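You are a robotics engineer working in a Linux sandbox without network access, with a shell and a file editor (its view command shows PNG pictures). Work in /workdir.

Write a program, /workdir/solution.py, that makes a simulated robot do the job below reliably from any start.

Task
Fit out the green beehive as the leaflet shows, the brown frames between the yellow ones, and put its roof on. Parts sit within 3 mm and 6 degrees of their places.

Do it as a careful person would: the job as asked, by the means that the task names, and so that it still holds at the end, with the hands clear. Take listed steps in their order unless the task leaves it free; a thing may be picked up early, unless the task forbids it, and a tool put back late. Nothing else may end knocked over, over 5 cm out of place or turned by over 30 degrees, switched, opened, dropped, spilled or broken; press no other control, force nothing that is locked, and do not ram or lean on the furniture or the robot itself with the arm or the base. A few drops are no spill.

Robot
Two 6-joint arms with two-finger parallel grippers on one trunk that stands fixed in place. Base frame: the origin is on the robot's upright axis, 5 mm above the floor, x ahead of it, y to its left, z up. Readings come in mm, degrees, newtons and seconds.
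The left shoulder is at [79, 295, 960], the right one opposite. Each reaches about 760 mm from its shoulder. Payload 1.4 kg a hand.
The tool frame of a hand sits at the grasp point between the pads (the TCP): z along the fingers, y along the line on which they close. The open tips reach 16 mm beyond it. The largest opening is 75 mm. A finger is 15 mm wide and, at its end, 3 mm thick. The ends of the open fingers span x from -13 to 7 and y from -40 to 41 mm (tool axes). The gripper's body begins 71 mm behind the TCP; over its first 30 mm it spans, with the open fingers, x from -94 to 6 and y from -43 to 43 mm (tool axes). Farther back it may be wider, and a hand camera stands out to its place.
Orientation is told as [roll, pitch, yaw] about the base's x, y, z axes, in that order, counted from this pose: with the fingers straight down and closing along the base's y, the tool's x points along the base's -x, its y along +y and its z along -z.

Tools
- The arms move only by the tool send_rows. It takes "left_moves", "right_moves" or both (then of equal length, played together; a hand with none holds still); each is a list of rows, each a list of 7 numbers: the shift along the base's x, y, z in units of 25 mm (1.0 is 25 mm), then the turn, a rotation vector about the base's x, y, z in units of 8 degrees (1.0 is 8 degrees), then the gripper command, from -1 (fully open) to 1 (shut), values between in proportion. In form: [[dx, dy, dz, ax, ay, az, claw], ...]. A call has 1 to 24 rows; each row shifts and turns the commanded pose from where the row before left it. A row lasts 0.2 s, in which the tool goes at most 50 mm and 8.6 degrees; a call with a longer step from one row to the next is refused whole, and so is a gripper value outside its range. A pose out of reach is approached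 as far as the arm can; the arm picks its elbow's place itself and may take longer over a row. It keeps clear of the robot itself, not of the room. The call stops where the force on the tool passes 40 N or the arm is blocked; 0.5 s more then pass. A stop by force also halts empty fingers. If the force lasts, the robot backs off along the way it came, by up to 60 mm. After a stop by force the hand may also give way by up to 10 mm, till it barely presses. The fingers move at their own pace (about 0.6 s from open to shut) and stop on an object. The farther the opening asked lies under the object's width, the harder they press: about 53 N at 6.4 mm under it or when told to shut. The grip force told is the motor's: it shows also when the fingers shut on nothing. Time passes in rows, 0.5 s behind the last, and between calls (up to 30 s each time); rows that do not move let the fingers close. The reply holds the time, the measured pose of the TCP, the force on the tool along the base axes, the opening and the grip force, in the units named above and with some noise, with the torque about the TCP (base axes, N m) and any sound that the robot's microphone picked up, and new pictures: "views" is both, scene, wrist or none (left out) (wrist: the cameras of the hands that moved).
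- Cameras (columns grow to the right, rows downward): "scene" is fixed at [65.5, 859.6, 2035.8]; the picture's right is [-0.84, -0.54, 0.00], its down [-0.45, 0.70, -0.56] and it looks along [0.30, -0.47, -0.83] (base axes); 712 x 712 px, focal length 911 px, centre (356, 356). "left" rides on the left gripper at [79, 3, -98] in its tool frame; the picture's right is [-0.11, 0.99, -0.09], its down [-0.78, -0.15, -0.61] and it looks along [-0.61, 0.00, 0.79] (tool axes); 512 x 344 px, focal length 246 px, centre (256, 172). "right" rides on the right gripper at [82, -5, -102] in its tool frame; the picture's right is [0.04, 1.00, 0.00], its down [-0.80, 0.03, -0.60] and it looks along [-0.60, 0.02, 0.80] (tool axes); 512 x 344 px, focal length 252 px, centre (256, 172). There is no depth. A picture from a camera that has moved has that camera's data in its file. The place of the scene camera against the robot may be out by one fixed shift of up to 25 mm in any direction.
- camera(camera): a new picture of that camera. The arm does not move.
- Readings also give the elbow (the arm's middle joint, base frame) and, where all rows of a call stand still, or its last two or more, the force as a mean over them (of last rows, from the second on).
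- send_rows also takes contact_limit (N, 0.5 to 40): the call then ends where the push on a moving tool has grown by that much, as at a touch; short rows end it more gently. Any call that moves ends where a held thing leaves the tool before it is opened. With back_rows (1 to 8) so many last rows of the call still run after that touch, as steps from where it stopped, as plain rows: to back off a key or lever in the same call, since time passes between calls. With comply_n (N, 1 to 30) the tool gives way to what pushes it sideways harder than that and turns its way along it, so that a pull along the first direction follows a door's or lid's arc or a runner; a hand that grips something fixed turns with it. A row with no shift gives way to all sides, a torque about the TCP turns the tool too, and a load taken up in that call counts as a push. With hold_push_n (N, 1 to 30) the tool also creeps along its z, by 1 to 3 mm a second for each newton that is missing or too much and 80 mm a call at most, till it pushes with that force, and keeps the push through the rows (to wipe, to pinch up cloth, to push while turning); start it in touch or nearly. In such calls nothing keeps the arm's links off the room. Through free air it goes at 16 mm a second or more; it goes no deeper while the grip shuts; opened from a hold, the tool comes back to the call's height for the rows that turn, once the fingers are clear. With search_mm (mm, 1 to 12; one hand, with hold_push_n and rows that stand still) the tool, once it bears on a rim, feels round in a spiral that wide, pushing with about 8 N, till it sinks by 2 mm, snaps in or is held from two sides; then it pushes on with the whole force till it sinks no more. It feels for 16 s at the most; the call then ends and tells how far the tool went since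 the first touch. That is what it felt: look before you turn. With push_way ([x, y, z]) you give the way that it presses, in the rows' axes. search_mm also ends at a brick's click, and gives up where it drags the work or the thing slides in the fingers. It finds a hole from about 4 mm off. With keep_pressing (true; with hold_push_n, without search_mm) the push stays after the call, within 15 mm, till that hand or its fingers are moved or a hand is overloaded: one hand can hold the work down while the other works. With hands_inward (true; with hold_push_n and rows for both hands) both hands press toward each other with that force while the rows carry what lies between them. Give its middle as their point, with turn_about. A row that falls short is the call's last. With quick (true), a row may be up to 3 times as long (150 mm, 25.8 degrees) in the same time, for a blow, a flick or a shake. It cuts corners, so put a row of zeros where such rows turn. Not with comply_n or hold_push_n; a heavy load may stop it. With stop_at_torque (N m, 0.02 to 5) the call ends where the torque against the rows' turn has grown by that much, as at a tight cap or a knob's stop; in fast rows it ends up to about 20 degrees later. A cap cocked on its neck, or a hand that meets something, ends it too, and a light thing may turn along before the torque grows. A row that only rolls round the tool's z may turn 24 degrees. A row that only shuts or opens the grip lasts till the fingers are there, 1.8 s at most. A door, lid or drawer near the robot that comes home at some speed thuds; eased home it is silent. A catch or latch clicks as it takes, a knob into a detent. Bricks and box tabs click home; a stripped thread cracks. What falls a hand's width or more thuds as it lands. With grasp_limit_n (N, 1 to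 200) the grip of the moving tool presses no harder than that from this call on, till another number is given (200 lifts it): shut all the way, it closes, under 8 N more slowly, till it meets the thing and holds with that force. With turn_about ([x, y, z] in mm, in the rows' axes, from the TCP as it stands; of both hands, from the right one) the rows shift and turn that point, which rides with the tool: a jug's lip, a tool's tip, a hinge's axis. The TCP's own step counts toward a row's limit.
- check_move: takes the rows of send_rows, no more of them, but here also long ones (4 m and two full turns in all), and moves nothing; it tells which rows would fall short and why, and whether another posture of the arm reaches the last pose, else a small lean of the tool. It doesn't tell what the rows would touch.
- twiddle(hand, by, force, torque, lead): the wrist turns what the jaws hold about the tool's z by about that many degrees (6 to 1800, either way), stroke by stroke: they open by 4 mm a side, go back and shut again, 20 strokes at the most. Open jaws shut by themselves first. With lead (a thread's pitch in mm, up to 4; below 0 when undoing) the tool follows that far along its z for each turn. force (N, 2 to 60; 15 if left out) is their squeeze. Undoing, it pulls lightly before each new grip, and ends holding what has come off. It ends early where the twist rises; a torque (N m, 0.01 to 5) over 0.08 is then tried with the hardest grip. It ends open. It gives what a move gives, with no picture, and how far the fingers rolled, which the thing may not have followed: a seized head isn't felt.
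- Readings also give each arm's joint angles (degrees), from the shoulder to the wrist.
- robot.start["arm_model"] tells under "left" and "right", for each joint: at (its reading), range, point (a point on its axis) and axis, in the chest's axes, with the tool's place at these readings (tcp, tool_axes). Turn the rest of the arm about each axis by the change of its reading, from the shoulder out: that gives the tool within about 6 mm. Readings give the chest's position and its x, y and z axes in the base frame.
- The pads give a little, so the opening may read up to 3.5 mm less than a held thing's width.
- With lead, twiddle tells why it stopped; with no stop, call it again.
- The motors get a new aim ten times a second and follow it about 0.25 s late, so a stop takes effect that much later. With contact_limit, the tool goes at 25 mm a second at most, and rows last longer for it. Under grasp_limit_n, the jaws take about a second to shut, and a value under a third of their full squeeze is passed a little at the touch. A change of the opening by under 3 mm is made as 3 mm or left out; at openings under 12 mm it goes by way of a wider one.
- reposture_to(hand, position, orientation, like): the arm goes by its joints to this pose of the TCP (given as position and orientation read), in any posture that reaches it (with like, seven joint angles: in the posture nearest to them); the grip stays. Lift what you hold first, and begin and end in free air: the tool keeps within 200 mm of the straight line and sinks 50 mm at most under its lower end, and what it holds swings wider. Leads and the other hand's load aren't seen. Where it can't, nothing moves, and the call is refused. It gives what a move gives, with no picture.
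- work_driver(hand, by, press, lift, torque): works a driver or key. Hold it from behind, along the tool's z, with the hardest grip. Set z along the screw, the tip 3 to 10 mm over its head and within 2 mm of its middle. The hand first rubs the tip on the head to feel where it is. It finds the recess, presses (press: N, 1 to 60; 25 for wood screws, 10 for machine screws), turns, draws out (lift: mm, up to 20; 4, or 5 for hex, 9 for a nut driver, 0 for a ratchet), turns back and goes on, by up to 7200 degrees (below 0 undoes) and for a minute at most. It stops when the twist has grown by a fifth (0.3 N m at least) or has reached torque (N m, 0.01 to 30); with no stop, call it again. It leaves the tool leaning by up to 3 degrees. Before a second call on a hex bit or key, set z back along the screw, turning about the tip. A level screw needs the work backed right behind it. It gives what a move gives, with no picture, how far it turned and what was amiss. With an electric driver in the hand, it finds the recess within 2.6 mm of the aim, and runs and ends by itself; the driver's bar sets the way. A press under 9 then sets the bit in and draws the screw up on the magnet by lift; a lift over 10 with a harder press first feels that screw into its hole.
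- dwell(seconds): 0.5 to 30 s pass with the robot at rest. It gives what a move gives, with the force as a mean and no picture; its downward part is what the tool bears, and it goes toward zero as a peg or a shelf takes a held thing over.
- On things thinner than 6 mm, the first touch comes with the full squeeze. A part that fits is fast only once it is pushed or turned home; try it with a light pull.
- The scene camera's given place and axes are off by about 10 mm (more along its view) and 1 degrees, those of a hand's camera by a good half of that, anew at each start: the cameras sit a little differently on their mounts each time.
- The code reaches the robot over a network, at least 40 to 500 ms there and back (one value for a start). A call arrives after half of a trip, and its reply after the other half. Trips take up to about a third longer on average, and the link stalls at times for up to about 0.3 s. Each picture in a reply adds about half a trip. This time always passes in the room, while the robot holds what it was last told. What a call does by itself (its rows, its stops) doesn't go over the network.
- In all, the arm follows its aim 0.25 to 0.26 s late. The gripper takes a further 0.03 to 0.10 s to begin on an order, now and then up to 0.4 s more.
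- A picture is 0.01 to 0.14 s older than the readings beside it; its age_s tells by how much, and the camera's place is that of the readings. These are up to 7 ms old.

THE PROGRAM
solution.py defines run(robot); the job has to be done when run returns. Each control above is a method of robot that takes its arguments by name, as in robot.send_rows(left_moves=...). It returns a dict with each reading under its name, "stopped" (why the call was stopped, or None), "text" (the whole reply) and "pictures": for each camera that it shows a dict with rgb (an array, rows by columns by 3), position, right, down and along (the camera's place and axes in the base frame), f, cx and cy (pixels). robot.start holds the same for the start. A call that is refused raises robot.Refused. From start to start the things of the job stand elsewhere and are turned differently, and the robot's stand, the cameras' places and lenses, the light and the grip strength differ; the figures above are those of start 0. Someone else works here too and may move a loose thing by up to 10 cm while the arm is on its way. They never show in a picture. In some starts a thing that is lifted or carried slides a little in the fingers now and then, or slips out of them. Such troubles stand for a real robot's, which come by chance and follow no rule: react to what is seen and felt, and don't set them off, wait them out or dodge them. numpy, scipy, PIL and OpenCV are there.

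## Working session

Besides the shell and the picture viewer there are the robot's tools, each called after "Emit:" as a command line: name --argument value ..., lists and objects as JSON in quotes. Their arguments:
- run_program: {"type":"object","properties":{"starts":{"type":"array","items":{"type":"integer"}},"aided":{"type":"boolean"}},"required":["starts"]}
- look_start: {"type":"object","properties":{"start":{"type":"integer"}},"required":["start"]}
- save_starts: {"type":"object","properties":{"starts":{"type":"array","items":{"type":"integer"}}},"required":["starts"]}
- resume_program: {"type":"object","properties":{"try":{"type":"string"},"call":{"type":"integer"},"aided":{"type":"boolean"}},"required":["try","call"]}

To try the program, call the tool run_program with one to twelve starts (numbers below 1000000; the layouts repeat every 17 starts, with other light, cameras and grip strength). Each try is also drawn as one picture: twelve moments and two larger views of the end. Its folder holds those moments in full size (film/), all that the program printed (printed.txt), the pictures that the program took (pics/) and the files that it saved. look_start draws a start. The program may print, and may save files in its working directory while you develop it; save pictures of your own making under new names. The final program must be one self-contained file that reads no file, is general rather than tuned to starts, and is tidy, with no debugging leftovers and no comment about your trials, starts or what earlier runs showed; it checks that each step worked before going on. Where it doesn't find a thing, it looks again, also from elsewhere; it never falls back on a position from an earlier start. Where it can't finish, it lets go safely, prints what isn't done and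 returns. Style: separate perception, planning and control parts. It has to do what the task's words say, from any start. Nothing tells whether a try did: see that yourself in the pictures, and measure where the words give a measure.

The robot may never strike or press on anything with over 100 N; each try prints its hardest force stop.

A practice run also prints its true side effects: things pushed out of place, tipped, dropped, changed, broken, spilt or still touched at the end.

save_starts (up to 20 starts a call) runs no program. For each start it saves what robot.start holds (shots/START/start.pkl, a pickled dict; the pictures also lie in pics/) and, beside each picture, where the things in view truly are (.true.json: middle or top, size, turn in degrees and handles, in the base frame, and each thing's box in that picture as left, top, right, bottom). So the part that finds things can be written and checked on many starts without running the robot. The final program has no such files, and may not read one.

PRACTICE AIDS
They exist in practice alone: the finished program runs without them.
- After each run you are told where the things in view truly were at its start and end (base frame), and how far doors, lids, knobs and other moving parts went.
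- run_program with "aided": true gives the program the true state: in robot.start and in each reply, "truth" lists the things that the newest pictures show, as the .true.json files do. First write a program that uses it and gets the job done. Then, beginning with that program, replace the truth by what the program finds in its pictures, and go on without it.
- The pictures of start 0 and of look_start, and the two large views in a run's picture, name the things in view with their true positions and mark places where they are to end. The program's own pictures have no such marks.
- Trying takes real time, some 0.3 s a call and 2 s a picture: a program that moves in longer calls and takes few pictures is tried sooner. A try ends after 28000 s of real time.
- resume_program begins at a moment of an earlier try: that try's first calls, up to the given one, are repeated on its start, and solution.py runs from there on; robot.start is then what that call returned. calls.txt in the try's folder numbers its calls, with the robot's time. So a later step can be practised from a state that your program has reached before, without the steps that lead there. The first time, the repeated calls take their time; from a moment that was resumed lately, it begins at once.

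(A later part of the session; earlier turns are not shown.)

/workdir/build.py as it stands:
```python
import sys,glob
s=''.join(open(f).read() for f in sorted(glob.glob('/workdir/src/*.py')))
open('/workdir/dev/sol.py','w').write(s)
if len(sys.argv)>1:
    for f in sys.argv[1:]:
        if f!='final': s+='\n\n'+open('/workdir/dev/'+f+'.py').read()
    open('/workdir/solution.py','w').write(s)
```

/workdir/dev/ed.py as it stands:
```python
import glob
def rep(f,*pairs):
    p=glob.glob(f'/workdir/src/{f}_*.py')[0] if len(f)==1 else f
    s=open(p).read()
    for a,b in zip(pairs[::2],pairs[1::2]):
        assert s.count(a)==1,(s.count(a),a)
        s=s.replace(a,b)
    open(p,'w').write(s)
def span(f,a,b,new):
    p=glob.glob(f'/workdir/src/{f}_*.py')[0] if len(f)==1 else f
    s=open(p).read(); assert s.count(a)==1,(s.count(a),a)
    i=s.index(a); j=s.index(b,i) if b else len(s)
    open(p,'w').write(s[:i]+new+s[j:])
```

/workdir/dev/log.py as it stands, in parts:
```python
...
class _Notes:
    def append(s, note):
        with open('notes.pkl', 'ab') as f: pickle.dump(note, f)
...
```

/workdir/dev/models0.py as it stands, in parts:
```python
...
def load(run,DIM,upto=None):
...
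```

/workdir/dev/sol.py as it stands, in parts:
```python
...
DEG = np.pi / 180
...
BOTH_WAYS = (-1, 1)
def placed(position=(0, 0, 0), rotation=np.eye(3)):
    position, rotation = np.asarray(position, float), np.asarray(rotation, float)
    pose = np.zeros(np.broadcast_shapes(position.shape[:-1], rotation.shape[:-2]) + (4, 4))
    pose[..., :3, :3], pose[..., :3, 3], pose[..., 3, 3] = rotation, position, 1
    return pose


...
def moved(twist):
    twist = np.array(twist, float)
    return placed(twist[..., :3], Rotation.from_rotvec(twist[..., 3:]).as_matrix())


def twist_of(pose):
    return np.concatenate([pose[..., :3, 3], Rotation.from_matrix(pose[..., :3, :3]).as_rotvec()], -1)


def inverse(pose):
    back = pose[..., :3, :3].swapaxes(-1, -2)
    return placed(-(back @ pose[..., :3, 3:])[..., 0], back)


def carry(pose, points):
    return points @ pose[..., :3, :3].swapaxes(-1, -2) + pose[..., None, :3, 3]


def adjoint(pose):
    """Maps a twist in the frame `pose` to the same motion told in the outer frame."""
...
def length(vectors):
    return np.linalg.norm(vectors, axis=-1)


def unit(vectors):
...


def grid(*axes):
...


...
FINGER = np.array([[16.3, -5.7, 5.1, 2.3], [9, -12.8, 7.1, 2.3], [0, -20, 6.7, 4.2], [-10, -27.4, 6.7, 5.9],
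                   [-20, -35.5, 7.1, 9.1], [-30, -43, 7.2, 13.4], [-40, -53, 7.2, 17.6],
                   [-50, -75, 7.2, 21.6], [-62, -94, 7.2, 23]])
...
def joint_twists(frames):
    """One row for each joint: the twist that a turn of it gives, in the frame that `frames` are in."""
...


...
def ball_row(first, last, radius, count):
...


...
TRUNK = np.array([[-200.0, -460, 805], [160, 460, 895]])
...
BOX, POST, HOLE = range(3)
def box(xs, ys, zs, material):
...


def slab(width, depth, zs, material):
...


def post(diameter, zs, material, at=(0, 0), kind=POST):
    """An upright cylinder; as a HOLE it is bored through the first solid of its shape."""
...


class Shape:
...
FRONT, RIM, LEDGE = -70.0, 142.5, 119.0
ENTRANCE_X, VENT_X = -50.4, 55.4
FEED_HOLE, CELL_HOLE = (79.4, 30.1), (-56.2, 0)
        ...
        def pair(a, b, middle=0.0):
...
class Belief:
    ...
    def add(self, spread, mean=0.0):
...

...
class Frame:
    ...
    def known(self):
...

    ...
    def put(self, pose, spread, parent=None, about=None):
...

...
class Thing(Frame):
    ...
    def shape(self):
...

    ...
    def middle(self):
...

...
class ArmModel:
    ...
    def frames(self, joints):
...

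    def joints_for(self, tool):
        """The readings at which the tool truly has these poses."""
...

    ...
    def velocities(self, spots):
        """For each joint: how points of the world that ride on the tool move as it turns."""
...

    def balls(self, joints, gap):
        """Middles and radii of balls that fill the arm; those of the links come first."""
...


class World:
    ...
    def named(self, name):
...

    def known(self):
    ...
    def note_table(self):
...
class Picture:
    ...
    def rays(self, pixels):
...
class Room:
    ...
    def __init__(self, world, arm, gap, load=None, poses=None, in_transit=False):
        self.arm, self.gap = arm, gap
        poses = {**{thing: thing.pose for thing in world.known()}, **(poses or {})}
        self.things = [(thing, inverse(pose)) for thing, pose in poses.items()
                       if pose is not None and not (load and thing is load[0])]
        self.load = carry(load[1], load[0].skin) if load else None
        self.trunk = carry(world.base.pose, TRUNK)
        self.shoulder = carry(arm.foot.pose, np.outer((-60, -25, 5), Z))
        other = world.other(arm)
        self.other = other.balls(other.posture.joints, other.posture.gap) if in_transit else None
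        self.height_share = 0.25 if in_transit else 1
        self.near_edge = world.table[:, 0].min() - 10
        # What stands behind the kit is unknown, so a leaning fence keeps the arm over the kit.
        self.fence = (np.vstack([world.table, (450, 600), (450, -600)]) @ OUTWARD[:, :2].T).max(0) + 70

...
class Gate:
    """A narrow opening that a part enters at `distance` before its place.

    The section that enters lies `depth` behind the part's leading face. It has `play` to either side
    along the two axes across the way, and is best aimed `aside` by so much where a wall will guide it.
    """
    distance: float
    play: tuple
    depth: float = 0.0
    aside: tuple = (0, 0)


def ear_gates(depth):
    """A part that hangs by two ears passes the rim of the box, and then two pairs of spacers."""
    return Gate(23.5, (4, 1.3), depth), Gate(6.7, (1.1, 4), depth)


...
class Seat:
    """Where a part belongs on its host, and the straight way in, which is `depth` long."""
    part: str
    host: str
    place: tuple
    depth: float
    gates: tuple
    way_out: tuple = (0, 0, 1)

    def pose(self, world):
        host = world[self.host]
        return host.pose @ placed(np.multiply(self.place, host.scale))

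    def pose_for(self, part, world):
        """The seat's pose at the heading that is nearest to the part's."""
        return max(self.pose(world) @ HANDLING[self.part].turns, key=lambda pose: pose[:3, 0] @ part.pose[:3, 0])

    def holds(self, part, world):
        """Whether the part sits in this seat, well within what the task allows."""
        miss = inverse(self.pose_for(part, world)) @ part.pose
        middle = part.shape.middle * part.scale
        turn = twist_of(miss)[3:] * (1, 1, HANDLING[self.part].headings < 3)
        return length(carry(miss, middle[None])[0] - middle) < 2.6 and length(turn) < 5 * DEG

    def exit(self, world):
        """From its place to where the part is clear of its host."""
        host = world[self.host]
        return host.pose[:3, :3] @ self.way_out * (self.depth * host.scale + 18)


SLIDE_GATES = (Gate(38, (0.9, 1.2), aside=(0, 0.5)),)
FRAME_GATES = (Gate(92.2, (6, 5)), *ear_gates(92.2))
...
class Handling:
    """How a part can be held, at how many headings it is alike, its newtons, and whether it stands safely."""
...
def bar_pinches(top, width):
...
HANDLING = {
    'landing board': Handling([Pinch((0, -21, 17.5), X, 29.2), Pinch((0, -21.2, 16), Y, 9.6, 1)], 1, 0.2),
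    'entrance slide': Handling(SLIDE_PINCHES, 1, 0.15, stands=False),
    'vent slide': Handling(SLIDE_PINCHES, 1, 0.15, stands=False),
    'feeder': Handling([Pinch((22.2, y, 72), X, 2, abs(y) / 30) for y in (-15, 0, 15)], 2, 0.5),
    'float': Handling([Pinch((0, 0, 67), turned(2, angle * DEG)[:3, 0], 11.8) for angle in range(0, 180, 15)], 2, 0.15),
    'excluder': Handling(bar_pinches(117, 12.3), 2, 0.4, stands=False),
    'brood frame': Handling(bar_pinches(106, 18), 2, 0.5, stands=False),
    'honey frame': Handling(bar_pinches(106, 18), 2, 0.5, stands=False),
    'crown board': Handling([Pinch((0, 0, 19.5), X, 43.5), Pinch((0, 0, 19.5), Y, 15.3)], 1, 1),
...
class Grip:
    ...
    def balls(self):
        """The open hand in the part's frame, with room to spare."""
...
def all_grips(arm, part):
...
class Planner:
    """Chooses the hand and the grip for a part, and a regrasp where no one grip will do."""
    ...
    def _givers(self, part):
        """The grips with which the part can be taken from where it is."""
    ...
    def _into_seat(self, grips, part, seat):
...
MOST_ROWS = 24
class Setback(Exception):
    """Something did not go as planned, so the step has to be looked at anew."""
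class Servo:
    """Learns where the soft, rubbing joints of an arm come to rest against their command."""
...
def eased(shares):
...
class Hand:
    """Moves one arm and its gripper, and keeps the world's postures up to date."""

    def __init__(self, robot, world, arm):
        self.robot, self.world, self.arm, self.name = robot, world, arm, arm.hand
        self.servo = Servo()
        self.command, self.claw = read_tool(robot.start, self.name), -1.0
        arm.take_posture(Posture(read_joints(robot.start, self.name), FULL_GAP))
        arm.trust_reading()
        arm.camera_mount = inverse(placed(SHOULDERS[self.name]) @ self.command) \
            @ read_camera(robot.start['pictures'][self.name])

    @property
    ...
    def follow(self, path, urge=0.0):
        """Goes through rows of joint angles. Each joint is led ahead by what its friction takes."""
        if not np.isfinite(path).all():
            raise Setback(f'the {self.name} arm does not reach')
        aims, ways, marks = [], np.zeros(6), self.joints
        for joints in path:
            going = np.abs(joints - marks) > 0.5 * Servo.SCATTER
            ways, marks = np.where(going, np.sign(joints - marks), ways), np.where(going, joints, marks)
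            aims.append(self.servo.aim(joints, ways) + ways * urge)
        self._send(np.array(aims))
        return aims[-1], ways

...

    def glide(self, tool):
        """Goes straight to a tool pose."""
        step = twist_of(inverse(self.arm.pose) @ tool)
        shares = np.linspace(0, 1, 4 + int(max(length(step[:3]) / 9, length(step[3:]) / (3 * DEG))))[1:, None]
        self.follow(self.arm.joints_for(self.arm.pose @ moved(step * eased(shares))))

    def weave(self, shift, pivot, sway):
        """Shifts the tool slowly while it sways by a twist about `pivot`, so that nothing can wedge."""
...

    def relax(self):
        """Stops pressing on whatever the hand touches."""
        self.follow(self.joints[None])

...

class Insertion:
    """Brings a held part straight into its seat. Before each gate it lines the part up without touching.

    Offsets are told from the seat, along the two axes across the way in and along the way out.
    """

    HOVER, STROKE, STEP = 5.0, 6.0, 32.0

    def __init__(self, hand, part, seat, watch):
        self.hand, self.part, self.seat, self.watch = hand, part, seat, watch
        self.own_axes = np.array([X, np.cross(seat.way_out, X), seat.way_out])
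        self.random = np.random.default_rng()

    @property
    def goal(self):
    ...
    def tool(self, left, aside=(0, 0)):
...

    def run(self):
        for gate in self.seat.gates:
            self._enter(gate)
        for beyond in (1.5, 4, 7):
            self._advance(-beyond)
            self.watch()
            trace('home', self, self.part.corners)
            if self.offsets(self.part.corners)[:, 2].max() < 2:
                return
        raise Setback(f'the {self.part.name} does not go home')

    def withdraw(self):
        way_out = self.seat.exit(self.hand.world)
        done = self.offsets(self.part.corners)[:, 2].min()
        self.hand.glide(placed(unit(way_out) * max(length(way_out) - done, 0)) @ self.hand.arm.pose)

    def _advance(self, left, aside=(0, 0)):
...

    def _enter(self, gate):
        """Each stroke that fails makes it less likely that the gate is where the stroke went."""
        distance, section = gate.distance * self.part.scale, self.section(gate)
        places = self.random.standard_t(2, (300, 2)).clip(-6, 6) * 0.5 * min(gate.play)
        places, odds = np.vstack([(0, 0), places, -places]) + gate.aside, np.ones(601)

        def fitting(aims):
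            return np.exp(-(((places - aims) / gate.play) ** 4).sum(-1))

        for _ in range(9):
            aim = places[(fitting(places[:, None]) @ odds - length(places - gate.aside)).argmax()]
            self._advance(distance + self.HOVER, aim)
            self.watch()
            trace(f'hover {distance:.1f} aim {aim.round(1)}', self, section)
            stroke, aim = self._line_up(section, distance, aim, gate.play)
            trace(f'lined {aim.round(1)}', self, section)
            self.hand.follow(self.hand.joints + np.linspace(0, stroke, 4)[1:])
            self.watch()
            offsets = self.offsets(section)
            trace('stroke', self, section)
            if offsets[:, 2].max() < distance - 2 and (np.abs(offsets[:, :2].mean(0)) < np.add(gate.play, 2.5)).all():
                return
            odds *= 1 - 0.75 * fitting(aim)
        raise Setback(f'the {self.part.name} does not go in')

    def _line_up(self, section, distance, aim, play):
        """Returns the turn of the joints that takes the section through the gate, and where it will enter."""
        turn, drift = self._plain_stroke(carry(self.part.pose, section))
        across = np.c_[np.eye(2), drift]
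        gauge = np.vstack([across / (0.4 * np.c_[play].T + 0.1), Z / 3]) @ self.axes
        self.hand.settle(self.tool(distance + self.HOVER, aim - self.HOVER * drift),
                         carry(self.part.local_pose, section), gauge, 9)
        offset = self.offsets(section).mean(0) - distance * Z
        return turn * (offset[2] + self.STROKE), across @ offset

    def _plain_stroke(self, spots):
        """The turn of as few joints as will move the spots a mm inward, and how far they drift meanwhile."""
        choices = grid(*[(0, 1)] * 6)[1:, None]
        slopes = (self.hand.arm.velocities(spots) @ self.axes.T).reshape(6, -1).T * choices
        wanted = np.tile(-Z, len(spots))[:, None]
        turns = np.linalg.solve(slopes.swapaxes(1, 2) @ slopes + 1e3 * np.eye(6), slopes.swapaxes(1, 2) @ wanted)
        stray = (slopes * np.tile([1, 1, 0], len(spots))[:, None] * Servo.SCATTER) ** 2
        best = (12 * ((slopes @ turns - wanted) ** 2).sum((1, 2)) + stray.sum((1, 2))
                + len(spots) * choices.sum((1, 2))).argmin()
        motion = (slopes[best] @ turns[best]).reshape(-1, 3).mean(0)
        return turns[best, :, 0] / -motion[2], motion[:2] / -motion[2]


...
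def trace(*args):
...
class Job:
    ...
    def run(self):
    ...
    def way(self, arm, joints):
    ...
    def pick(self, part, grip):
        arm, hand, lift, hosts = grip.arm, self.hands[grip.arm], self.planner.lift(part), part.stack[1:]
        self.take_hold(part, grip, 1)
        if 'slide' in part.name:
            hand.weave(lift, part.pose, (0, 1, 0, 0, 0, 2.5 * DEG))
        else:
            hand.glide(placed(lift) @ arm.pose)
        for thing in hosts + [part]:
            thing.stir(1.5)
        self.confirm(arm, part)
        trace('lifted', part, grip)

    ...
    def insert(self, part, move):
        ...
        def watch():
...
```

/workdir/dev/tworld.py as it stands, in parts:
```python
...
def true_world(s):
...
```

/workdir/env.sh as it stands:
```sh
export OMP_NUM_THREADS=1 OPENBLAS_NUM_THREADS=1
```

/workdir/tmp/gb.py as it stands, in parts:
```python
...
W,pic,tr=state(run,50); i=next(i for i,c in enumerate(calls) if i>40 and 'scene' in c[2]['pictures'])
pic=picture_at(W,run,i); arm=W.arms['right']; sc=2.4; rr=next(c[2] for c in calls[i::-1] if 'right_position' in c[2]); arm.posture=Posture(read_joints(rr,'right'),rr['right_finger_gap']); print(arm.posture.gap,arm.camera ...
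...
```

View /workdir/tmp/a.png

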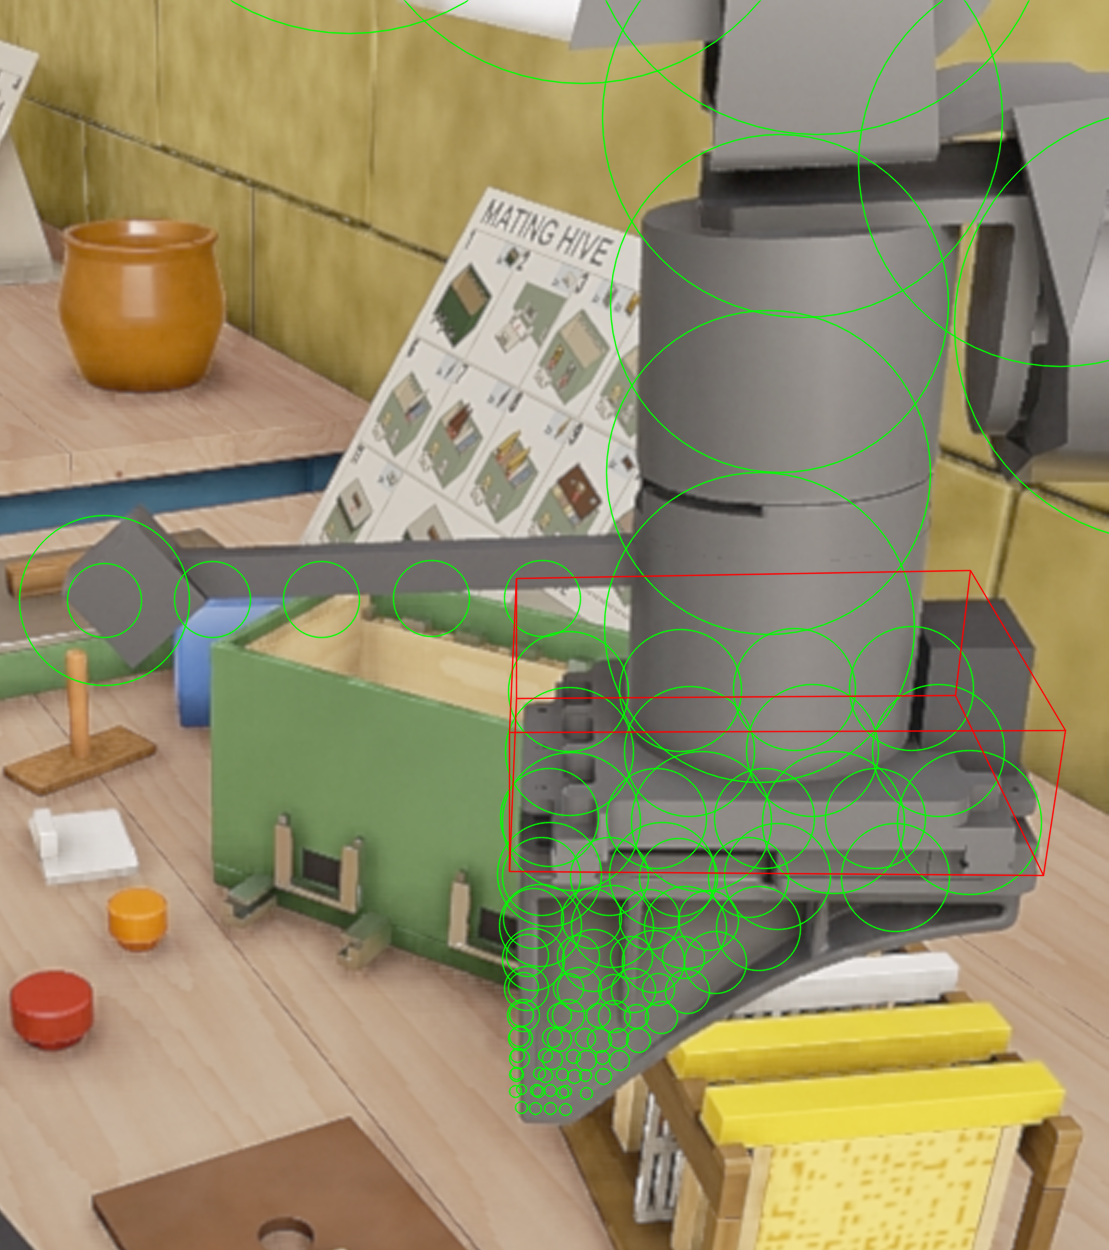

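```bash
cd /workdir; . ./env.sh; cat >> tmp/gb.py <<'E'
np.set_printoptions(precision=1,suppress=True,linewidth=170)
def back(px,y):
    px=(np.array(px,float)+(600,0))/sc; T=inverse(arm.pose)@pic.pose; rays=pic.rays(px)@T[:3,:3].T
    return T[:3,3]+rays*((y-T[1,3])/rays[:,1])[:,None]
P=back([(523,1118),(582,1122),(640,1080),(700,1037),(760,997),(820,968),(880,945),(940,932),(1012,927)],-2.2); o=P[0]-(6,-2.2,16.3); print(o); print((P-o)[:,[0,2]].T)
print('plate',back([(1035,880),(1035,795),(610,800),(610,850),(560,880)],-40)-o)
print('box',back([(922,603),(1003,600)],12)-o,back([(1033,645),(1022,765)],-12)-o)
print('cam',back([(62,585),(138,505),(205,595),(133,668),(630,535),(630,585)],-7)-o)
E
python tmp/gb.py 0 0
```

```text
4.4 [  85.19   -7.29 -107.8 ] [[  -0.84 -363.35 -246.13]]
[-2.1  0.   2.5]
[[  6.   -8.  -21.2 -34.3 -47.1 -59.6 -71.9 -84.2 -99. ]
 [ 16.3  17.    4.4  -8.  -19.2 -27.1 -33.3 -36.8 -38.3]]
plate [[-91.5 -40.  -70.8]
 [-89.2 -40.  -88.9]
 [-11.2 -40.  -87.8]
 [-11.4 -40.  -76.8]
 [ -1.8 -40.  -69.9]]
box [[ -76.    12.  -107.8]
 [ -91.9   12.  -108.2]] [[ -92.6  -12.  -107.7]
 [ -93.7  -12.   -81.8]]
cam [[ 102.1   -7.  -121.7]
 [  84.    -7.  -138.7]
 [  71.6   -7.  -119. ]
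 [  88.7   -7.  -102.8]
 [ -15.1   -7.  -130.1]
 [ -15.4   -7.  -119.6]]
```

```bash
cd /workdir; . ./env.sh; cat >> tmp/gb.py <<'E'
px=[(523,1118),(582,1122),(640,1080),(700,1037),(760,997),(820,968),(880,945),(940,932),(1012,927)]; y=np.full(9,-2.2)
for _ in range(20):
    P=back(px,y); P-=P[0]*(1,0,1)-(6,0,16.3); y=-2.2-np.interp(-P[:,2],-FINGER[:,0],FINGER[:,3])
print(P.T)
E
python tmp/gb.py 0 0 | tail -3
```

```text
[[  6.   -7.9 -20.9 -33.7 -45.6 -57.  -68.1 -79.4 -93.1]
 [ -4.5  -4.5  -5.6  -8.2 -13.3 -17.7 -20.9 -22.7 -23.4]
 [ 16.3  17.    3.7 -10.4 -24.6 -35.  -42.8 -47.2 -49. ]]
```

```bash
cd /workdir/dev; python - <<'E'
from ed import rep, span
rep('a', """[-20, -35.5, 7.1, 9.1], [-30, -43, 7.2, 13.4], [-40, -53, 7.2, 17.6],
                   [-50, -75, 7.2, 21.6], [-62, -94, 7.2, 23]])""",
"""[-20, -36.5, 7.1, 9.1], [-30, -49, 7.2, 13.4], [-40, -63, 7.2, 17.6],
                   [-49, -93, 7.2, 21.2], [-62, -94, 7.2, 23]])""")
span('a', "    for z in (14.8, 10", "\n\ndef gripper_blocks", """    for z in (14.8, 10, 5, 0, -6, -13, -21, -30, -41, -58):
        back, front, thickness = (np.interp(-z, -FINGER[:, 0], FINGER[:, i]) for i in (1, 2, 3))
        radius = thickness / 2 + 0.3
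        for side in BOTH_WAYS:
            y = side * (gap / 2 + radius)
            balls.append(ball_row((back + 0.7 * radius, y, z), (front - 0.8 * radius, y, z), radius, 4))
    balls += [ball_row((-82, y, -79), (-6, y, -79), 14, 4) for y in (-33, 0, 33)]
    housing = camera + (6, 0, -10)
    balls += [ball_row((-44, 0, -105), (-44, 0, -170), 32, 3), [[-82, 0, -97, 16]],
              ball_row((0, 0, -124), housing, 8, 5), [[*housing, 20]]]
    return np.vstack(balls)
""")
rep('b', "ENTRANCE_X, VENT_X = -50.4, 55.4", "ENTRANCE_X, VENT_X = -50.2, 55.4",
 "slab(245.6, 140, (0, 13.5), 'green')", "slab(245.2, 140, (0, 14.1), 'green')",
 "box((-122.8, 122.8), pair(63.3, 70)", "box((-122.6, 122.6), pair(63.3, 70)",
 "pair(116.1, 122.8)", "pair(116.1, 122.6)",
 "pair(54.1, 63.3), (13.5, LEDGE)", "pair(54.1, 63.3), (14.1, LEDGE)",
 "pair(106.9, 116.1), (-63.3, 63.3), (13.5, 135)", "pair(106.8, 116.1), (-63.3, 63.3), (14.1, 134.9)",
 "pair(29.3, 42.3, ENTRANCE_X), (FRONT, FRONT - 32.3), (1.1, 7.2)", "pair(29.3, 42.2, ENTRANCE_X), (FRONT, FRONT - 32.3), (1.4, 7.2)",
 "pair(36, 42.3, ENTRANCE_X), (FRONT, FRONT - 32.3), (7.2, 13.9)", "pair(35.8, 42.2, ENTRANCE_X), (FRONT, FRONT - 32.3), (7.2, 14.2)",
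 "pair(29.3, 42.3, ENTRANCE_X), (FRONT, FRONT - 28.1), (13.9, 17)", "pair(29.3, 42.2, ENTRANCE_X), (FRONT, FRONT - 28.1), (14.2, 17.1)",
 "pair(20.9, 25.2, x), (FRONT, FRONT - 5.5), (21, 59)", "pair(20.95, 25.1, x), (FRONT, FRONT - 5.55), (21.2, 59.2)",
 "pair(16, 25.2, x), (FRONT - 5.5, FRONT - 8.3), (21, 55.3)", "pair(16.1, 25.1, x), (FRONT - 5.55, FRONT - 8.2), (21.2, 55.4)",
 "(x - 25.2, x + 25.2), (FRONT, FRONT - 8.3), (18, 21)", "(x - 25.1, x + 25.1), (FRONT, FRONT - 8.2), (18.4, 21.2)",
 "(23, 41), 'black'", "(23.2, 41.5), 'black'",
 "slab(194, 128, (0, 4.4)", "slab(194, 128, (0, 4.6)", "(4.4, 92)", "(4.6, 92)",
 "slab(46.4, 100.6, (0, 3), 'blue')", "slab(46.4, 100.2, (0, 2.4), 'blue')",
 "(21.2 * side, 23.2 * side), (-50.3, 50.3)", "(21.3 * side, 23.2 * side), (-50.1, 50.1)",
 "(48.3 * side, 50.3 * side)", "(48.3 * side, 50.1 * side)",
 "(-8.8, 8.8), (50.3 * side, 61.9 * side)", "(-8.8, 8.8), (50.1 * side, 61.9 * side)",
 "[slab(18, 124, (92.2, 106), material), slab(17.9, 97.7, (0, 92.2), 'comb')]", "[slab(17.8, 123.9, (91.9, 105.7), material), slab(17.7, 97.7, (0, 91.9), 'comb')]",
 "[slab(40, 4.1, (0, 60), material), box((-6.7, 6.7), (-21.8, -2.05), (44.4, 59.5), material)]", "[slab(39.9, 4, (0, 59.9), material), box((-6.7, 6.7), (-21.7, -2), (44.4, 59.5), material)]",
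 "[slab(120, 50, (0, 5.5), 'dark wood'), box((-60, 60), (-4, 1.8), (5.5, 28), 'dark wood'),\n               box((-60, 60), (7.4, 13.2), (5.5, 28), 'dark wood')]",
 "[slab(120, 50, (0, 5.1), 'dark wood'), box((-60, 60), (-3.8, 2.2), (5.1, 28), 'dark wood'),\n               box((-60, 60), (7.5, 13.6), (5.1, 28), 'dark wood')]",
 "[slab(70.3, 52, (0, 5.1), 'white'), box((-14.6, 14.6), (-26, -16.4), (5.1, 21.3), 'white')]", "[slab(70, 52, (0, 5.2), 'white'), box((-14.6, 14.6), (-26, -16.4), (5.2, 21.2), 'white')]",
 "[slab(38.2, 91.6, (0, 6.6), 'cork'), post(11.8, (6.6, 75), 'handle')]", "[slab(38.3, 91.5, (0, 6.7), 'cork'), post(11.8, (6.7, 75), 'handle')]",
 "[slab(12.3, 124, (103.5, 117), 'white'), slab(3.6, 105.4, (0, 103.5), 'grating')]", "[slab(12, 124, (103.3, 116.8), 'white'), slab(3.4, 105.1, (0, 103.3), 'grating')]",
 "[slab(230, 124.4, (0, 7), 'board'), slab(43.5, 15.3, (7, 25), 'pale'),\n                    post(31.6, (0, 7), 'board', FEED_HOLE, HOLE), post(22.6, (0, 7), 'board', CELL_HOLE, HOLE)]",
 "[slab(229.5, 124.3, (0, 7.5), 'board'), slab(43.5, 15.3, (7.5, 25.2), 'pale'),\n                    post(31.9, (0, 7.5), 'board', FEED_HOLE, HOLE), post(22.9, (0, 7.5), 'board', CELL_HOLE, HOLE)]",
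 "[post(39.3, (8, 23.8), 'red'), post(30, (0, 8), 'red')]", "[post(39.6, (8.4, 23.8), 'red'), post(29.8, (0, 8.4), 'red')]",
 "[post(30.5, (8, 23.6), 'orange'), post(21, (0, 8), 'orange')]", "[post(30.7, (8.4, 23.6), 'orange'), post(21, (0, 8.4), 'orange')]",
 "[slab(98.7, 16, (39.7, 60.8), 'handle'), slab(262, 157, (34, 39.7), 'lid'),\n             slab(262.5, 157.2, (0, 34), 'green')]",
 "[slab(98.7, 16, (39.5, 60.7), 'handle'), slab(261.6, 156.6, (33.5, 39.5), 'lid'),\n             slab(262, 156.8, (0, 33.5), 'green')]")
E
grep -n "size" ../shots/0/pics/000_scene.true.json | head -0; python - <<'E'
import json
T=json.load(open('/workdir/shots/0/pics/000_scene.true.json'))
T=T if isinstance(T,list) else T.get('things',T)
for t in T: print({k:v for k,v in t.items() if k not in('box',)})
E
```

```text
{'name': 'hive box', 'centre': [517.0, 131.0, 809.0], 'size': [254.0, 178.0, 148.0], 'yaw': -81.0, 'tilt': 0, 'foot_top_z': [735.0, 883.0]}
{'name': 'honey frame', 'centre': [744.0, -174.0, 810.0], 'size': [19.0, 128.0, 110.0], 'yaw': -49.0, 'tilt': 0, 'foot_top_z': [756.0, 865.0]}
{'name': 'brood frame', 'centre': [667.0, -84.0, 810.0], 'size': [19.0, 128.0, 110.0], 'yaw': 131.0, 'tilt': 0, 'foot_top_z': [756.0, 865.0]}
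{'name': 'brood frame', 'centre': [693.0, -114.0, 810.0], 'size': [19.0, 128.0, 110.0], 'yaw': -49.0, 'tilt': 0, 'foot_top_z': [756.0, 865.0]}
{'name': 'honey frame', 'centre': [770.0, -204.0, 810.0], 'size': [19.0, 128.0, 110.0], 'yaw': -49.0, 'tilt': 0, 'foot_top_z': [756.0, 865.0]}
{'name': 'queen excluder', 'centre': [719.0, -144.0, 805.0], 'size': [12.0, 128.0, 121.0], 'yaw': 131.0, 'tilt': 0, 'foot_top_z': [744.0, 865.0]}
{'name': 'syrup feeder', 'centre': [315.0, 261.0, 778.0], 'size': [50.0, 128.0, 87.0], 'yaw': -166.0, 'tilt': 0, 'foot_top_z': [735.0, 822.0]}
{'name': 'cork float', 'centre': [387.0, 362.0, 774.0], 'size': [40.0, 95.0, 79.0], 'yaw': -70.0, 'tilt': 0, 'foot_top_z': [735.0, 814.0]}
{'name': 'crown board', 'centre': [502.0, -210.0, 748.0], 'size': [237.0, 128.0, 27.0], 'yaw': -85.0, 'tilt': 0, 'foot_top_z': [735.0, 762.0]}
{'name': 'cell plug', 'centre': [358.0, 66.0, 748.0], 'size': [32.0, 32.0, 26.0], 'yaw': -65.0, 'tilt': 0, 'foot_top_z': [735.0, 761.0]}
{'name': 'feed bung', 'centre': [371.0, 12.0, 748.0], 'size': [41.0, 41.0, 26.0], 'yaw': -106.0, 'tilt': 0, 'foot_top_z': [735.0, 761.0]}
{'name': 'hive roof', 'centre': [384.0, 508.0, 767.0], 'size': [271.0, 163.0, 64.0], 'yaw': 0.0, 'tilt': 0, 'foot_top_z': [735.0, 799.0]}
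{'name': 'entrance slide', 'centre': [567.0, 350.0, 772.0], 'size': [41.0, 25.0, 62.0], 'yaw': -8.0, 'tilt': 1, 'foot_top_z': [741.0, 803.0]}
{'name': 'vent slide', 'centre': [511.0, 360.0, 772.0], 'size': [41.0, 25.0, 62.0], 'yaw': 152.0, 'tilt': 1, 'foot_top_z': [741.0, 803.0]}
{'name': 'landing board', 'centre': [340.0, 141.0, 746.0], 'size': [72.0, 54.0, 23.0], 'yaw': -91.0, 'tilt': 0, 'foot_top_z': [735.0, 758.0]}
{'name': 'slide holder', 'centre': [538.0, 360.0, 750.0], 'size': [122.0, 51.0, 29.0], 'yaw': -8.0, 'tilt': 0, 'foot_top_z': [735.0, 764.0]}
```

```bash
cd /workdir/dev; python - <<'E'
from ed import rep, span
rep('e', "self.trunk = carry(world.base.pose, TRUNK)", "self.trunk = carry(world.base.pose, TRUNK + [[-18], [18]])")
span('e', '''    The section that enters lies''', "def ear_gates", '''    The section that enters lies `depth` behind the part's leading face. It has `play` to either side
    along the two axes across the way. Over an open `porch` it enters higher by so much, and is then lowered.
    """
    distance: float
    play: tuple
    depth: float = 0.0
    porch: float = 0.0


''')
rep('e', '''    way_out: tuple = (0, 0, 1)
''', '''    way_out: tuple = (0, 0, 1)
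    wedges: bool = False
''')
span('e', "SLIDE_GATES =", "\n\n# ====", '''SLIDE_GATES = (Gate(38, (0.9, 1.1)),)
FRAME_GATES = (Gate(91.9, (6, 5)), *ear_gates(91.9))
SEATS = [
    Seat('landing board', 'hive', (ENTRANCE_X, FRONT - 26, 7.4), 32.3, (Gate(32.3, (0.8, 3), porch=3.5),), (0, -1, 0),
         wedges=True),
    Seat('entrance slide', 'hive', (ENTRANCE_X, FRONT - 2.6, 21.2), 38, SLIDE_GATES, wedges=True),
    Seat('vent slide', 'hive', (VENT_X, FRONT - 2.6, 21.2), 38, SLIDE_GATES, wedges=True),
    Seat('feeder', 'hive', (79.3, 0, 49), 93.5, (Gate(86, (4, 6)), Gate(70, (4, 3.8)), *ear_gates(70))),
    Seat('float', 'feeder', (0, 0, 2.4), 91, (Gate(81.3, (2.1, 2.5)),)),
    Seat('excluder', 'hive', (40.3, 0, 15.7), 127, (Gate(103.3, (5, 1.5)), *ear_gates(103.3))),
    Seat('brood frame', 'hive', (-21.9, 0, 27.1), 115.4, FRAME_GATES),
    Seat('brood frame', 'hive', (-56, 0, 27.1), 115.4, FRAME_GATES),
    Seat('honey frame', 'hive', (12.2, 0, 27.1), 115.4, FRAME_GATES),
    Seat('honey frame', 'hive', (-90, 0, 27.1), 115.4, FRAME_GATES),
    Seat('crown board', 'hive', (0, 0, 134.9), 7.6, (Gate(7.6, (1.3, 1.1)),)),
    Seat('feed bung', 'crown board', FEED_HOLE + (-0.9,), 8.4, (Gate(8.4, (0.85, 0.85)),)),
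    Seat('cell plug', 'crown board', CELL_HOLE + (-0.9,), 8.4, (Gate(8.4, (0.8, 0.8)),)),
    Seat('roof', 'hive', (0, 0, 130), 36, (Gate(12.5, (2.4, 2.4)),)),
]
''')
rep('g', '''        aims, ways, marks = [], np.zeros(6), self.joints
        for joints in path:
            going = np.abs(joints - marks) > 0.5 * Servo.SCATTER
            ways, marks = np.where(going, np.sign(joints - marks), ways), np.where(going, joints, marks)
            aims.append(self.servo.aim(joints, ways) + ways * urge)
''', '''        aims, ways, marks = [], np.zeros(6), self.joints
        for joints in path:
            going = np.abs(joints - marks) > 0.5 * Servo.SCATTER
            ways, marks = np.where(going, np.sign(joints - marks), ways), np.where(going, joints, marks)
            aims.append(self.servo.aim(joints, ways) + ways * urge)
            aims[-1][0] += abs(ways[0]) * (ways[0] + self.arm.posture.play) * self.arm.PLAY
''', "Each joint is led ahead by what its friction takes.", "Each joint is led ahead by what its friction and free play take.")
span('g', "    def glide(self", "    def relax(self", '''    def glide(self, tool, sway=None):
        """Goes straight to a tool pose. Swaying to and fro by a twist keeps a held part from wedging."""
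        step = twist_of(inverse(self.arm.pose) @ tool)
        if sway is None:
            count = 4 + int(max(length(step[:3]) / 9, length(step[3:]) / (3 * DEG)))
            twists = step * eased(np.linspace(0, 1, count)[1:, None])
        else:
            shares = np.linspace(0, 1, MOST_ROWS)[1:, None]
            twists = step * shares + sway * np.sin(8 * np.pi * shares)
        self.follow(self.arm.joints_for(self.arm.pose @ moved(twists)))

    def settle(self, tool, points, gauge, nudges=5):
        """Nudges the tool till the points that ride on it are near enough to where `tool` has them.

        The rows of `gauge` turn a miss into shares of what is allowed. Joints move in jerks, so each
        nudge moves as few as will do.
        """
        choices, urge = grid(*[(0, 1)] * 6)[:, None], np.zeros(6)
        for _ in range(nudges):
            before, pose = self.joints, self.arm.pose
            spots, axes = carry(pose, points), joint_twists(self.arm.frames(before))[:, 3:]
            misses = np.r_[((carry(tool, points) - spots) @ gauge.T).ravel(),
                           twist_of(tool @ inverse(pose))[3:] / self.ALLOWED_TURN][:, None]
            slopes = np.c_[(self.arm.velocities(spots) @ gauge.T).reshape(6, -1), axes / self.ALLOWED_TURN].T * choices
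            normal = slopes.swapaxes(1, 2) @ slopes
            turns = np.linalg.solve(normal + 1e-4 * np.trace(normal[-1]) * np.eye(6), slopes.swapaxes(1, 2) @ misses)
            left = ((slopes @ turns - misses) ** 2).sum((1, 2)) + ((slopes * 0.5 * Servo.SCATTER) ** 2).sum((1, 2))
            if np.abs(misses).max() < 1 or left.min() > 0.85 * left[0]:
                return
            turn = turns[left.argmin(), :, 0]
            self.follow((before + np.sign(turn) * np.maximum(np.abs(turn), 0.6 * Servo.SCATTER))[None], urge)
            trace('nudge', self, before, turn, urge, np.abs(misses).max())
            stuck = np.abs(self.joints - before) < 0.3 * np.abs(turn)
            urge = np.where(stuck, urge + 0.5 * Servo.SCATTER, 0)

''')
rep('g', '''keeps the world's postures up to date."""
''', '''keeps the world's postures up to date."""

    ALLOWED_TURN = 1.2 * DEG
''')
span('g', "    def run(self):", "    def withdraw", '''    def run(self):
        for gate in self.seat.gates:
            self._enter(gate)
        for beyond in (1.5, 3, 5):
            if self.seat.wedges or beyond > 2:
                self.hand.glide(self.tool(-beyond), sway_of(self.part, self.own_axes[1]))
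            else:
                self._advance(-beyond)
            self.watch()
            trace('home', self, self.part.corners)
            if self.offsets(self.part.corners)[:, 2].max() < 1.8:
                return
        raise Setback(f'the {self.part.name} does not go home')

''')
rep('g', '''class Insertion:''', '''def sway_of(part, axis):
    """The twist of the tool that turns a held part a little about one of its own axes."""
    return adjoint(part.local_pose) @ np.r_[0, 0, 0, axis * min(2.5 * DEG, 2 / part.shape.radius)]


class Insertion:''',
"    HOVER, STROKE, STEP = 5.0, 6.0, 32.0", "    STROKE, STEP = 6.0, 32.0",
"self.hand.glide(placed(unit(way_out) * max(length(way_out) - done, 0)) @ self.hand.arm.pose)",
"self.hand.glide(placed(unit(way_out) * max(length(way_out) - done, 0)) @ self.hand.arm.pose,\n                        sway_of(self.part, self.own_axes[1]) if self.seat.wedges else None)")
span('g', "    def _enter(self", "    def _plain_stroke", '''    def _enter(self, gate):
        """Each stroke that fails makes it less likely that the gate is where the stroke went."""
        distance, section = gate.distance * self.part.scale, self.section(gate)
        hover = 4 + 0.012 * length(np.ptp(section, axis=0))
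        places = self.random.standard_t(2, (300, 2)).clip(-6, 6) * 0.5 * min(gate.play)
        places, odds = np.vstack([(0, 0), places, -places]) + (0, gate.porch), np.ones(601)

        def fitting(aims):
            return np.exp(-(((places - aims) / gate.play) ** 4).sum(-1))

        for _ in range(9):
            aim = places[(fitting(places[:, None]) @ odds - length(places - places[0])).argmax()]
            self._advance(distance + hover, aim)
            self.watch()
            trace(f'hover {distance:.1f} aim {aim.round(1)}', self, section)
            stroke, aim = self._line_up(section, np.r_[aim, distance], hover, gate.play)
            trace(f'lined {aim.round(1)}', self, section)
            self.hand.follow(self.hand.joints + np.linspace(0, stroke, 4)[1:])
            self.watch()
            offsets = self.offsets(section)
            trace('stroke', self, section)
            astray = np.abs(offsets[:, :2].mean(0) - places[0]) > np.add(gate.play, 2.5)
            if offsets[:, 2].max() < distance - 1.8 and not astray.any():
                if gate.porch:
                    self.hand.glide(self.tool(offsets[:, 2].mean() - 1, (0, -1.5)))
                    trace('lowered', self, section)
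                return
            odds *= 1 - 0.75 * fitting(aim)
        raise Setback(f'the {self.part.name} does not go in')

    def _line_up(self, section, entry, hover, play):
        """Returns the turn of the joints that takes the section through the gate, and where it will enter."""
        turn, drift = self._plain_stroke(carry(self.part.pose, section))
        across = np.c_[np.eye(2), drift]
        gauge = np.vstack([across / (0.4 * np.c_[play].T + 0.1), Z / 2.5]) @ self.axes
        self.hand.settle(self.tool(entry[2] + hover, entry[:2] - hover * drift),
                         carry(self.part.local_pose, section), gauge, 9)
        offset = self.offsets(section).mean(0) - entry * Z
        return turn * (offset[2] + self.STROKE), across @ offset

''')
rep('h', '''        if 'slide' in part.name:
            hand.weave(lift, part.pose, (0, 1, 0, 0, 0, 2.5 * DEG))
        else:
            hand.glide(placed(lift) @ arm.pose)
''', '''        hand.glide(placed(lift) @ arm.pose, sway_of(part, Z) if 'slide' in part.name else None)
''')
rep('e', "bar_pinches(117, 12.3)", "bar_pinches(116.8, 12)", "'brood frame': Handling(bar_pinches(106, 18)", "'brood frame': Handling(bar_pinches(105.7, 17.8)", "'honey frame': Handling(bar_pinches(106, 18)", "'honey frame': Handling(bar_pinches(105.7, 17.8)")
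E
cd ..; python build.py; cat tmp/tw.sh; cat dev/tworld.py
```

```text
(python dev/tworld.py "range($1,$1+9)" > tmp/o1 2>&1 &  python dev/tworld.py "range($1+9,$1+17)" > tmp/o2 2>&1; wait; echo "   landing     entr        vent        feeder      float       excl        brood       brood       honey       honey       crown       bung        plug        roof"; cat tmp/o1 tmp/o2)
import os; os.environ["OPENBLAS_NUM_THREADS"]="1"; os.environ["OMP_NUM_THREADS"]="1"
import sys,json,glob,pickle,time; sys.path.insert(0,'/workdir/dev')
from sol import *
np.set_printoptions(precision=2, suppress=True, linewidth=170)
NAMES={'hive box':'hive','hive roof':'roof','syrup feeder':'feeder','cork float':'float','queen excluder':'excluder','frame rest':'rack','slide holder':'holder'}
def truth_of(s):
    truth=[]
    for f in glob.glob(f'/workdir/shots/{s}/pics/*.true.json'):
        for t in json.load(open(f))['things']:
            if not any(u['centre']==t['centre'] for u in truth): truth.append(t)
    return truth
def true_world(s):
    r=pickle.load(open(f'/workdir/shots/{s}/start.pkl','rb')); truth=truth_of(s); W=World()
    T={t['name']:t for t in truth}; table=T['hive box']['foot_top_z'][0]; sc=T['hive box']['size'][0]/246
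    W.belief.mean[W.base.slot][2]=740-table; W.belief.mean[W['hive'].scale_slot]=sc
    for h,a in W.arms.items():
        a.take_posture(Posture(read_joints(r,h),75)); a.camera_mount=inverse(placed(SHOULDERS[h])@read_tool(r,h))@read_camera(r['pictures'][h])
    for t in truth:
        n=NAMES.get(t['name'],t['name'])
        if n not in SHAPES or 'slide' in n: continue
        b=W['any frame'] if 'frame' in n else W[n]; b.name=n
        b.put(placed(np.array(t['centre'])-table*Z)@turned(2,t['yaw']*DEG)@placed(-b.shape.middle*sc),np.zeros(6))
        if n not in('excluder','brood frame','honey frame'): b.anchor[2,3]=0
    if not W['rack'].known: W['rack'].put(W['excluder'].pose@placed(-W['excluder'].pose[2,3]*Z),np.zeros(6))
    for b in W.known():
        if 'frame' in b.name or b.name=='excluder': b.put(b.pose,np.zeros(6),W['rack'])
    if not W['holder'].known and 'entrance slide' in T and 'vent slide' in T:
        a,b=np.array(T['entrance slide']['centre']),np.array(T['vent slide']['centre']); d=a-b
        W['holder'].put(placed((a+b)/2*[1,1,0])@turned(2,np.arctan2(d[1],d[0]))@placed((0,5.5,0)),np.zeros(6))
    if W['holder'].known:
        for n,x in(('entrance slide',30),('vent slide',-30)):
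            P=placed(np.array(T[n]['centre'])-table*Z)@turned(2,T[n]['yaw']*DEG)@placed(-W[n].shape.middle*sc) if n in T else W['holder'].pose@placed((x,4.5,6))
            W[n].put(P,np.zeros(6),W['holder'])
    return W
if __name__=='__main__':
  tilt=lambda g: f"{g.arm.hand[0]}{np.degrees(np.arctan2(-g.tool[2,0],-g.tool[2,2])):.0f}"
  for s in eval(sys.argv[1]):
    W=true_world(s); W.note_table(); P=Planner(W); done=[]; out=[]; t0=time.time()
    for seat in SEATS:
        c=[t for t in W.named(seat.part) if t not in done and t.known]; o=''
        if not c: out.append('?'); continue
        for k in range(4):
            m=P.next_move(c,seat)
            if m is None: o+='XXX'; break
            c=[m.part]; o+=tilt(m.grip)
            if m.seat: o+=f'/{m.cost:.0f}'; break
            if m.taker:
                o+='H'; a=m.taker.arm; a.take_posture(Posture(a.joints_for(m.pose@m.taker.tool),m.taker.width-1)); m.part.put(m.pose,np.zeros(6),a)
            else: o+='T'; m.part.put(m.pose,np.zeros(6))
        out.append(o); part=c[0]
        part.put(seat.pose(W),np.zeros(6),W[seat.host]); done.append(part)
    print(str(s).rjust(2),' '.join(o.ljust(11) for o in out),round(time.time()-t0),flush=True)
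```

```bash
cd /workdir; time bash tmp/tw.sh 0
```

```text
   landing     entr        vent        feeder      float       excl        brood       brood       honey       honey       crown       bung        plug        roof
 0 r8Tr32/5    l12Hr124Hl48/2 l-0Hr96Hl48/2 l32/1       l36/1       r64/8       r64/5       r64Hl48/1   r68Hl40/1   r80Hl24/2   r52/7       l32/3       l-16/2      l40/1       16
 1 XXX         r-24Hl72Hr48/2 r-28Hl72Hr48/2 l24Tr40/1   l-0Tr36/1   r48/3       r60/3       r64/5       r52/2       r56Hl48/4   r-0Tr44/2   r36/3       l44/4       l12Tr60/5   19
 2 r-4Tr36/1   l56Hr156Hl48/2 XXX         r24/0       r44/2       r28/1       r36/1       r40/1       r32/1       r48/5       r-36/1      r-24/1      r-36/2      l24Tr44/2   13
 3 r-8Tl36/1   l48/3       l28Hr96Hl48/2 l44/1       r44/2       r52/4       r64/4       r64Hl44/1   r56/3       r64Hl40/4   r48/7       l44/4       l24/3       l48Hr72/3   13
 4 r36/1       l20Hr-88Hl-44/1 r36Hl-88Hr48/2 l20Tr32/1   r52/4       r36/2       r36/1       r36/1       r36/1       r40/5       l48/2       r32/4       r28/3       l52/3       14
 5 r36/2       l-12Hr72Hl48/2 r-28Hl72/5  r60/6       l-0Tr32/1   r40/2       r44/2       r44/2       r40/1       r48/6       XXX         r32/4       l36/4       l64/10      14
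 6 l4Tl-36/1   l8HXXX      l-0Hr124Hl-36Hr60/3 l36/1       l44/2       r64/8       r60/3       r60/3       r68Hl44/1   XXX         r48/2       l28/4       l-8/2       l24/0       24
 7 XXX         l48/3       l24Hr96Hl48/2 r32/1       l28Tr28/1   r40/2       r48/2       r56/3       r44/2       r64Hl48/4   r-0Tr44/2   r-40/2      l32/3       l28Tr52/3   16
 8 l36/1       l24Hr96Hl48/2 l24Hr124Hl48/2 l28Tr32/1   l60/6       r44/2       r52/2       r60/3       r48/2       r68Hl44/4   r40/1       r24/2       l40/3       l20Tr52/2   20
 9 l-0Tl36/1   r48/4       r48/3       l24Tr28/1   r28/1       r36/2       r44/2       r48/2       r40/1       r52/8       r-36/1      r24/3       r32/3       l36Tr-36/2  9
10 l-0Tl36/1   r-24Hl72Hr48/2 l44/7       l56/3       r40/2       r32/2       r40/2       r48/3       r32/1       r52/8       r-8Tr28/1   r16/2       r28/3       l16Tr60/6   13
11 r36/1       l56Hr60/3   l-52Hr48/2  l44Tr32/1   r32/1       r40/2       r48/2       r52/3       r40/2       r52/8       r-4Tr32/1   r32/3       r36/4       l44Hr68/4   9
12 r-0Tr36/1   l-16Hr96Hl48/2 l-0Hr124Hl48/2 l48/2       l52/3       r48/4       r56/3       r60/4       r52/3       r72Hl36/3   l40/1       l40/4       l-24/2      l36/1       15
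13 XXX         l44/4       l44/4       l20/0       l20/0       r52/6       r64/5       r72Hl40/1   r60/4       r80Hl24/3   l32/1       l-20/2      l-0/1       l-20/2      9
14 l-4Tl36/1   l44/5       l48/3       l28Tr28/1   l-4Tr28/1   r32/2       r36/1       r40/2       r36/1       r44/6       r-32Tr28/1  r-36/3      r28/4       l60/4       11
15 l36/3       l44/3       l44/3       l60/8       l36/1       r68Hl48/3   r68Hl40/1   r68Hl44/1   r68Hl48/1   r68Hl44/5   r-12Tr20/0  r-4/2       r32/5       l52Tr24/0   12
16 r36/3       l-0Hr96Hl44/2 l12Hr96Hl44/2 l36/1       l40/2       r64/8       r68/9       XXX         r56/3       r68Hl44/5   l32/1       l-40/4      l-8/2       l28/0       19
real	2m28.860s
user	3m57.012s
sys	0m6.272s
```

```bash
cd /workdir; cat > tmp/pf.py <<'E'
import sys; sys.path.insert(0,'/workdir/dev')
from tworld import *
tilt=lambda g: f"{g.arm.hand[0]}{np.degrees(np.arctan2(-g.tool[2,0],-g.tool[2,2])):.0f}w{g.width:.0f}"
def setup(s,k):
    W=true_world(s); W.note_table(); P=Planner(W); done=[]
    for seat in SEATS[:k]:
        c=sorted([t for t in W.named(seat.part) if t not in done],key=lambda t:length(t.middle-W.arms['right'].foot.pose[:3,3]))[0]; c.put(seat.pose(W),np.zeros(6),W[seat.host]); done.append(c)
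    seat=SEATS[k]; part=[t for t in W.named(seat.part) if t not in done][0]
    return W,P,seat,part
if __name__=='__main__':
  for a in sys.argv[1:]:
    s,k=map(int,a.split(':')); W,P,seat,part=setup(s,k)
    grips=[g for arm in W.arms.values() for g in all_grips(arm,part)]
    def summary():
        g=sorted(P._givers(part),key=cost_of); m=sorted(P._into_seat(grips,part,seat),key=cost_of)
        return len(g),g and (tilt(g[0]),round(float(g[0].cost),1)),len(m),m and (tilt(m[0].grip),round(float(m[0].cost),1))
    base=summary(); print(a,part.name,part.middle.round(),[round(length((part.middle-x.foot.pose[:3,3])[:2])) for x in W.arms.values()],*base)
    for t in W.known():
        if t.parent is None and t is not part and t.name in HANDLING:
            an=t.anchor; t.anchor=None; r=summary(); t.anchor=an
            if r!=base: print('    without',t.name,*r)
E
python tmp/pf.py 1:0 7:0 13:0 2:2 6:1 5:10 6:9 16:7
```

```text
1:0 landing board [419.  33.  11.] [447, 490] 77 ('l-0w30', 0.0) 0 []
    without feed bung 81 ('l-0w30', 0.0) 0 []
7:0 landing board [338.   6.  11.] [405, 413] 43 ('l-0w31', 0.0) 0 []
    without feeder 66 ('l-0w31', 0.0) 12 ('l36w31', 0.4)
    without cell plug 45 ('l-0w31', 0.0) 0 []
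13:0 landing board [324.  97.  10.] [333, 477] 48 ('l-4w28', 0.0) 0 []
    without cell plug 51 ('l-4w28', 0.0) 0 []
2:2 vent slide [606.  90.  38.] [585, 671] 7 ('l28w26', 0.9) 18 ('r48w14', 1.9)
    without roof 11 ('l28w26', 0.9) 18 ('r48w14', 1.9)
6:1 entrance slide [341. 251.  35.] [285, 619] 45 ('l8w13', 0.0) 25 ('r48w13', 1.8)
5:10 crown board [ 307. -350.   12.] [695, 252] 39 ('r-0w15', 0.0) 28 ('r32w43', 0.4)
6:9 honey frame [686. -22.  71.] [704, 685] 0 [] 94 ('l20w17', 2.8)
16:7 brood frame [708.   0.  68.] [714, 714] 0 [] 114 ('l24w17', 0.2)
```

```bash
cd /workdir; cat > tmp/top.py <<'E'
import sys; sys.path.insert(0,'/workdir/tmp')
from pf import *
def top(W,label='',sc=.5,arms=()):
    im=np.full((int(900*sc),int(1300*sc),3),255,np.uint8); f=lambda p:np.round(np.c_[(650-p[:,1])*sc,(900-p[:,0])*sc]).astype(np.int32)
    for t in W.known():
        for lo,hi in zip(t.shape.low,t.shape.high): cv2.polylines(im,[cv2.convexHull(f(carry(t.pose,grid(*zip(lo,hi))*t.scale)))],True,(60,60,60),1,cv2.LINE_AA)
        if t.parent is None: cv2.putText(im,t.name[:6],tuple(f(t.middle[None])[0]),0,.4,(0,0,255),1)
    for a in W.arms.values(): cv2.circle(im,tuple(f(a.foot.pose[None,:3,3])[0]),8,(255,0,0),2)
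    for a,q in arms:
        m,r=a.balls(q,a.posture.gap)
        for p,rad in zip(f(m),r): cv2.circle(im,tuple(p),int(rad*sc),(0,160,0),1)
    cv2.line(im,(0,int(740*sc)),(2000,int(740*sc)),(255,0,0)); cv2.putText(im,label,(5,18),0,.6,(0,0,0),2); return im
if __name__=='__main__':
    ims=[top(setup(*map(int,a.split(':')))[0],a,.42) for a in sys.argv[1:]]
    while len(ims)%3: ims.append(ims[0]*0)
    cv2.imwrite('tmp/a.png',np.vstack([np.hstack(ims[k:k+3]) for k in range(0,len(ims),3)]))
E
python tmp/top.py 1:0 13:0 7:0 5:10 6:9 16:7
```

```text
(no output)
```

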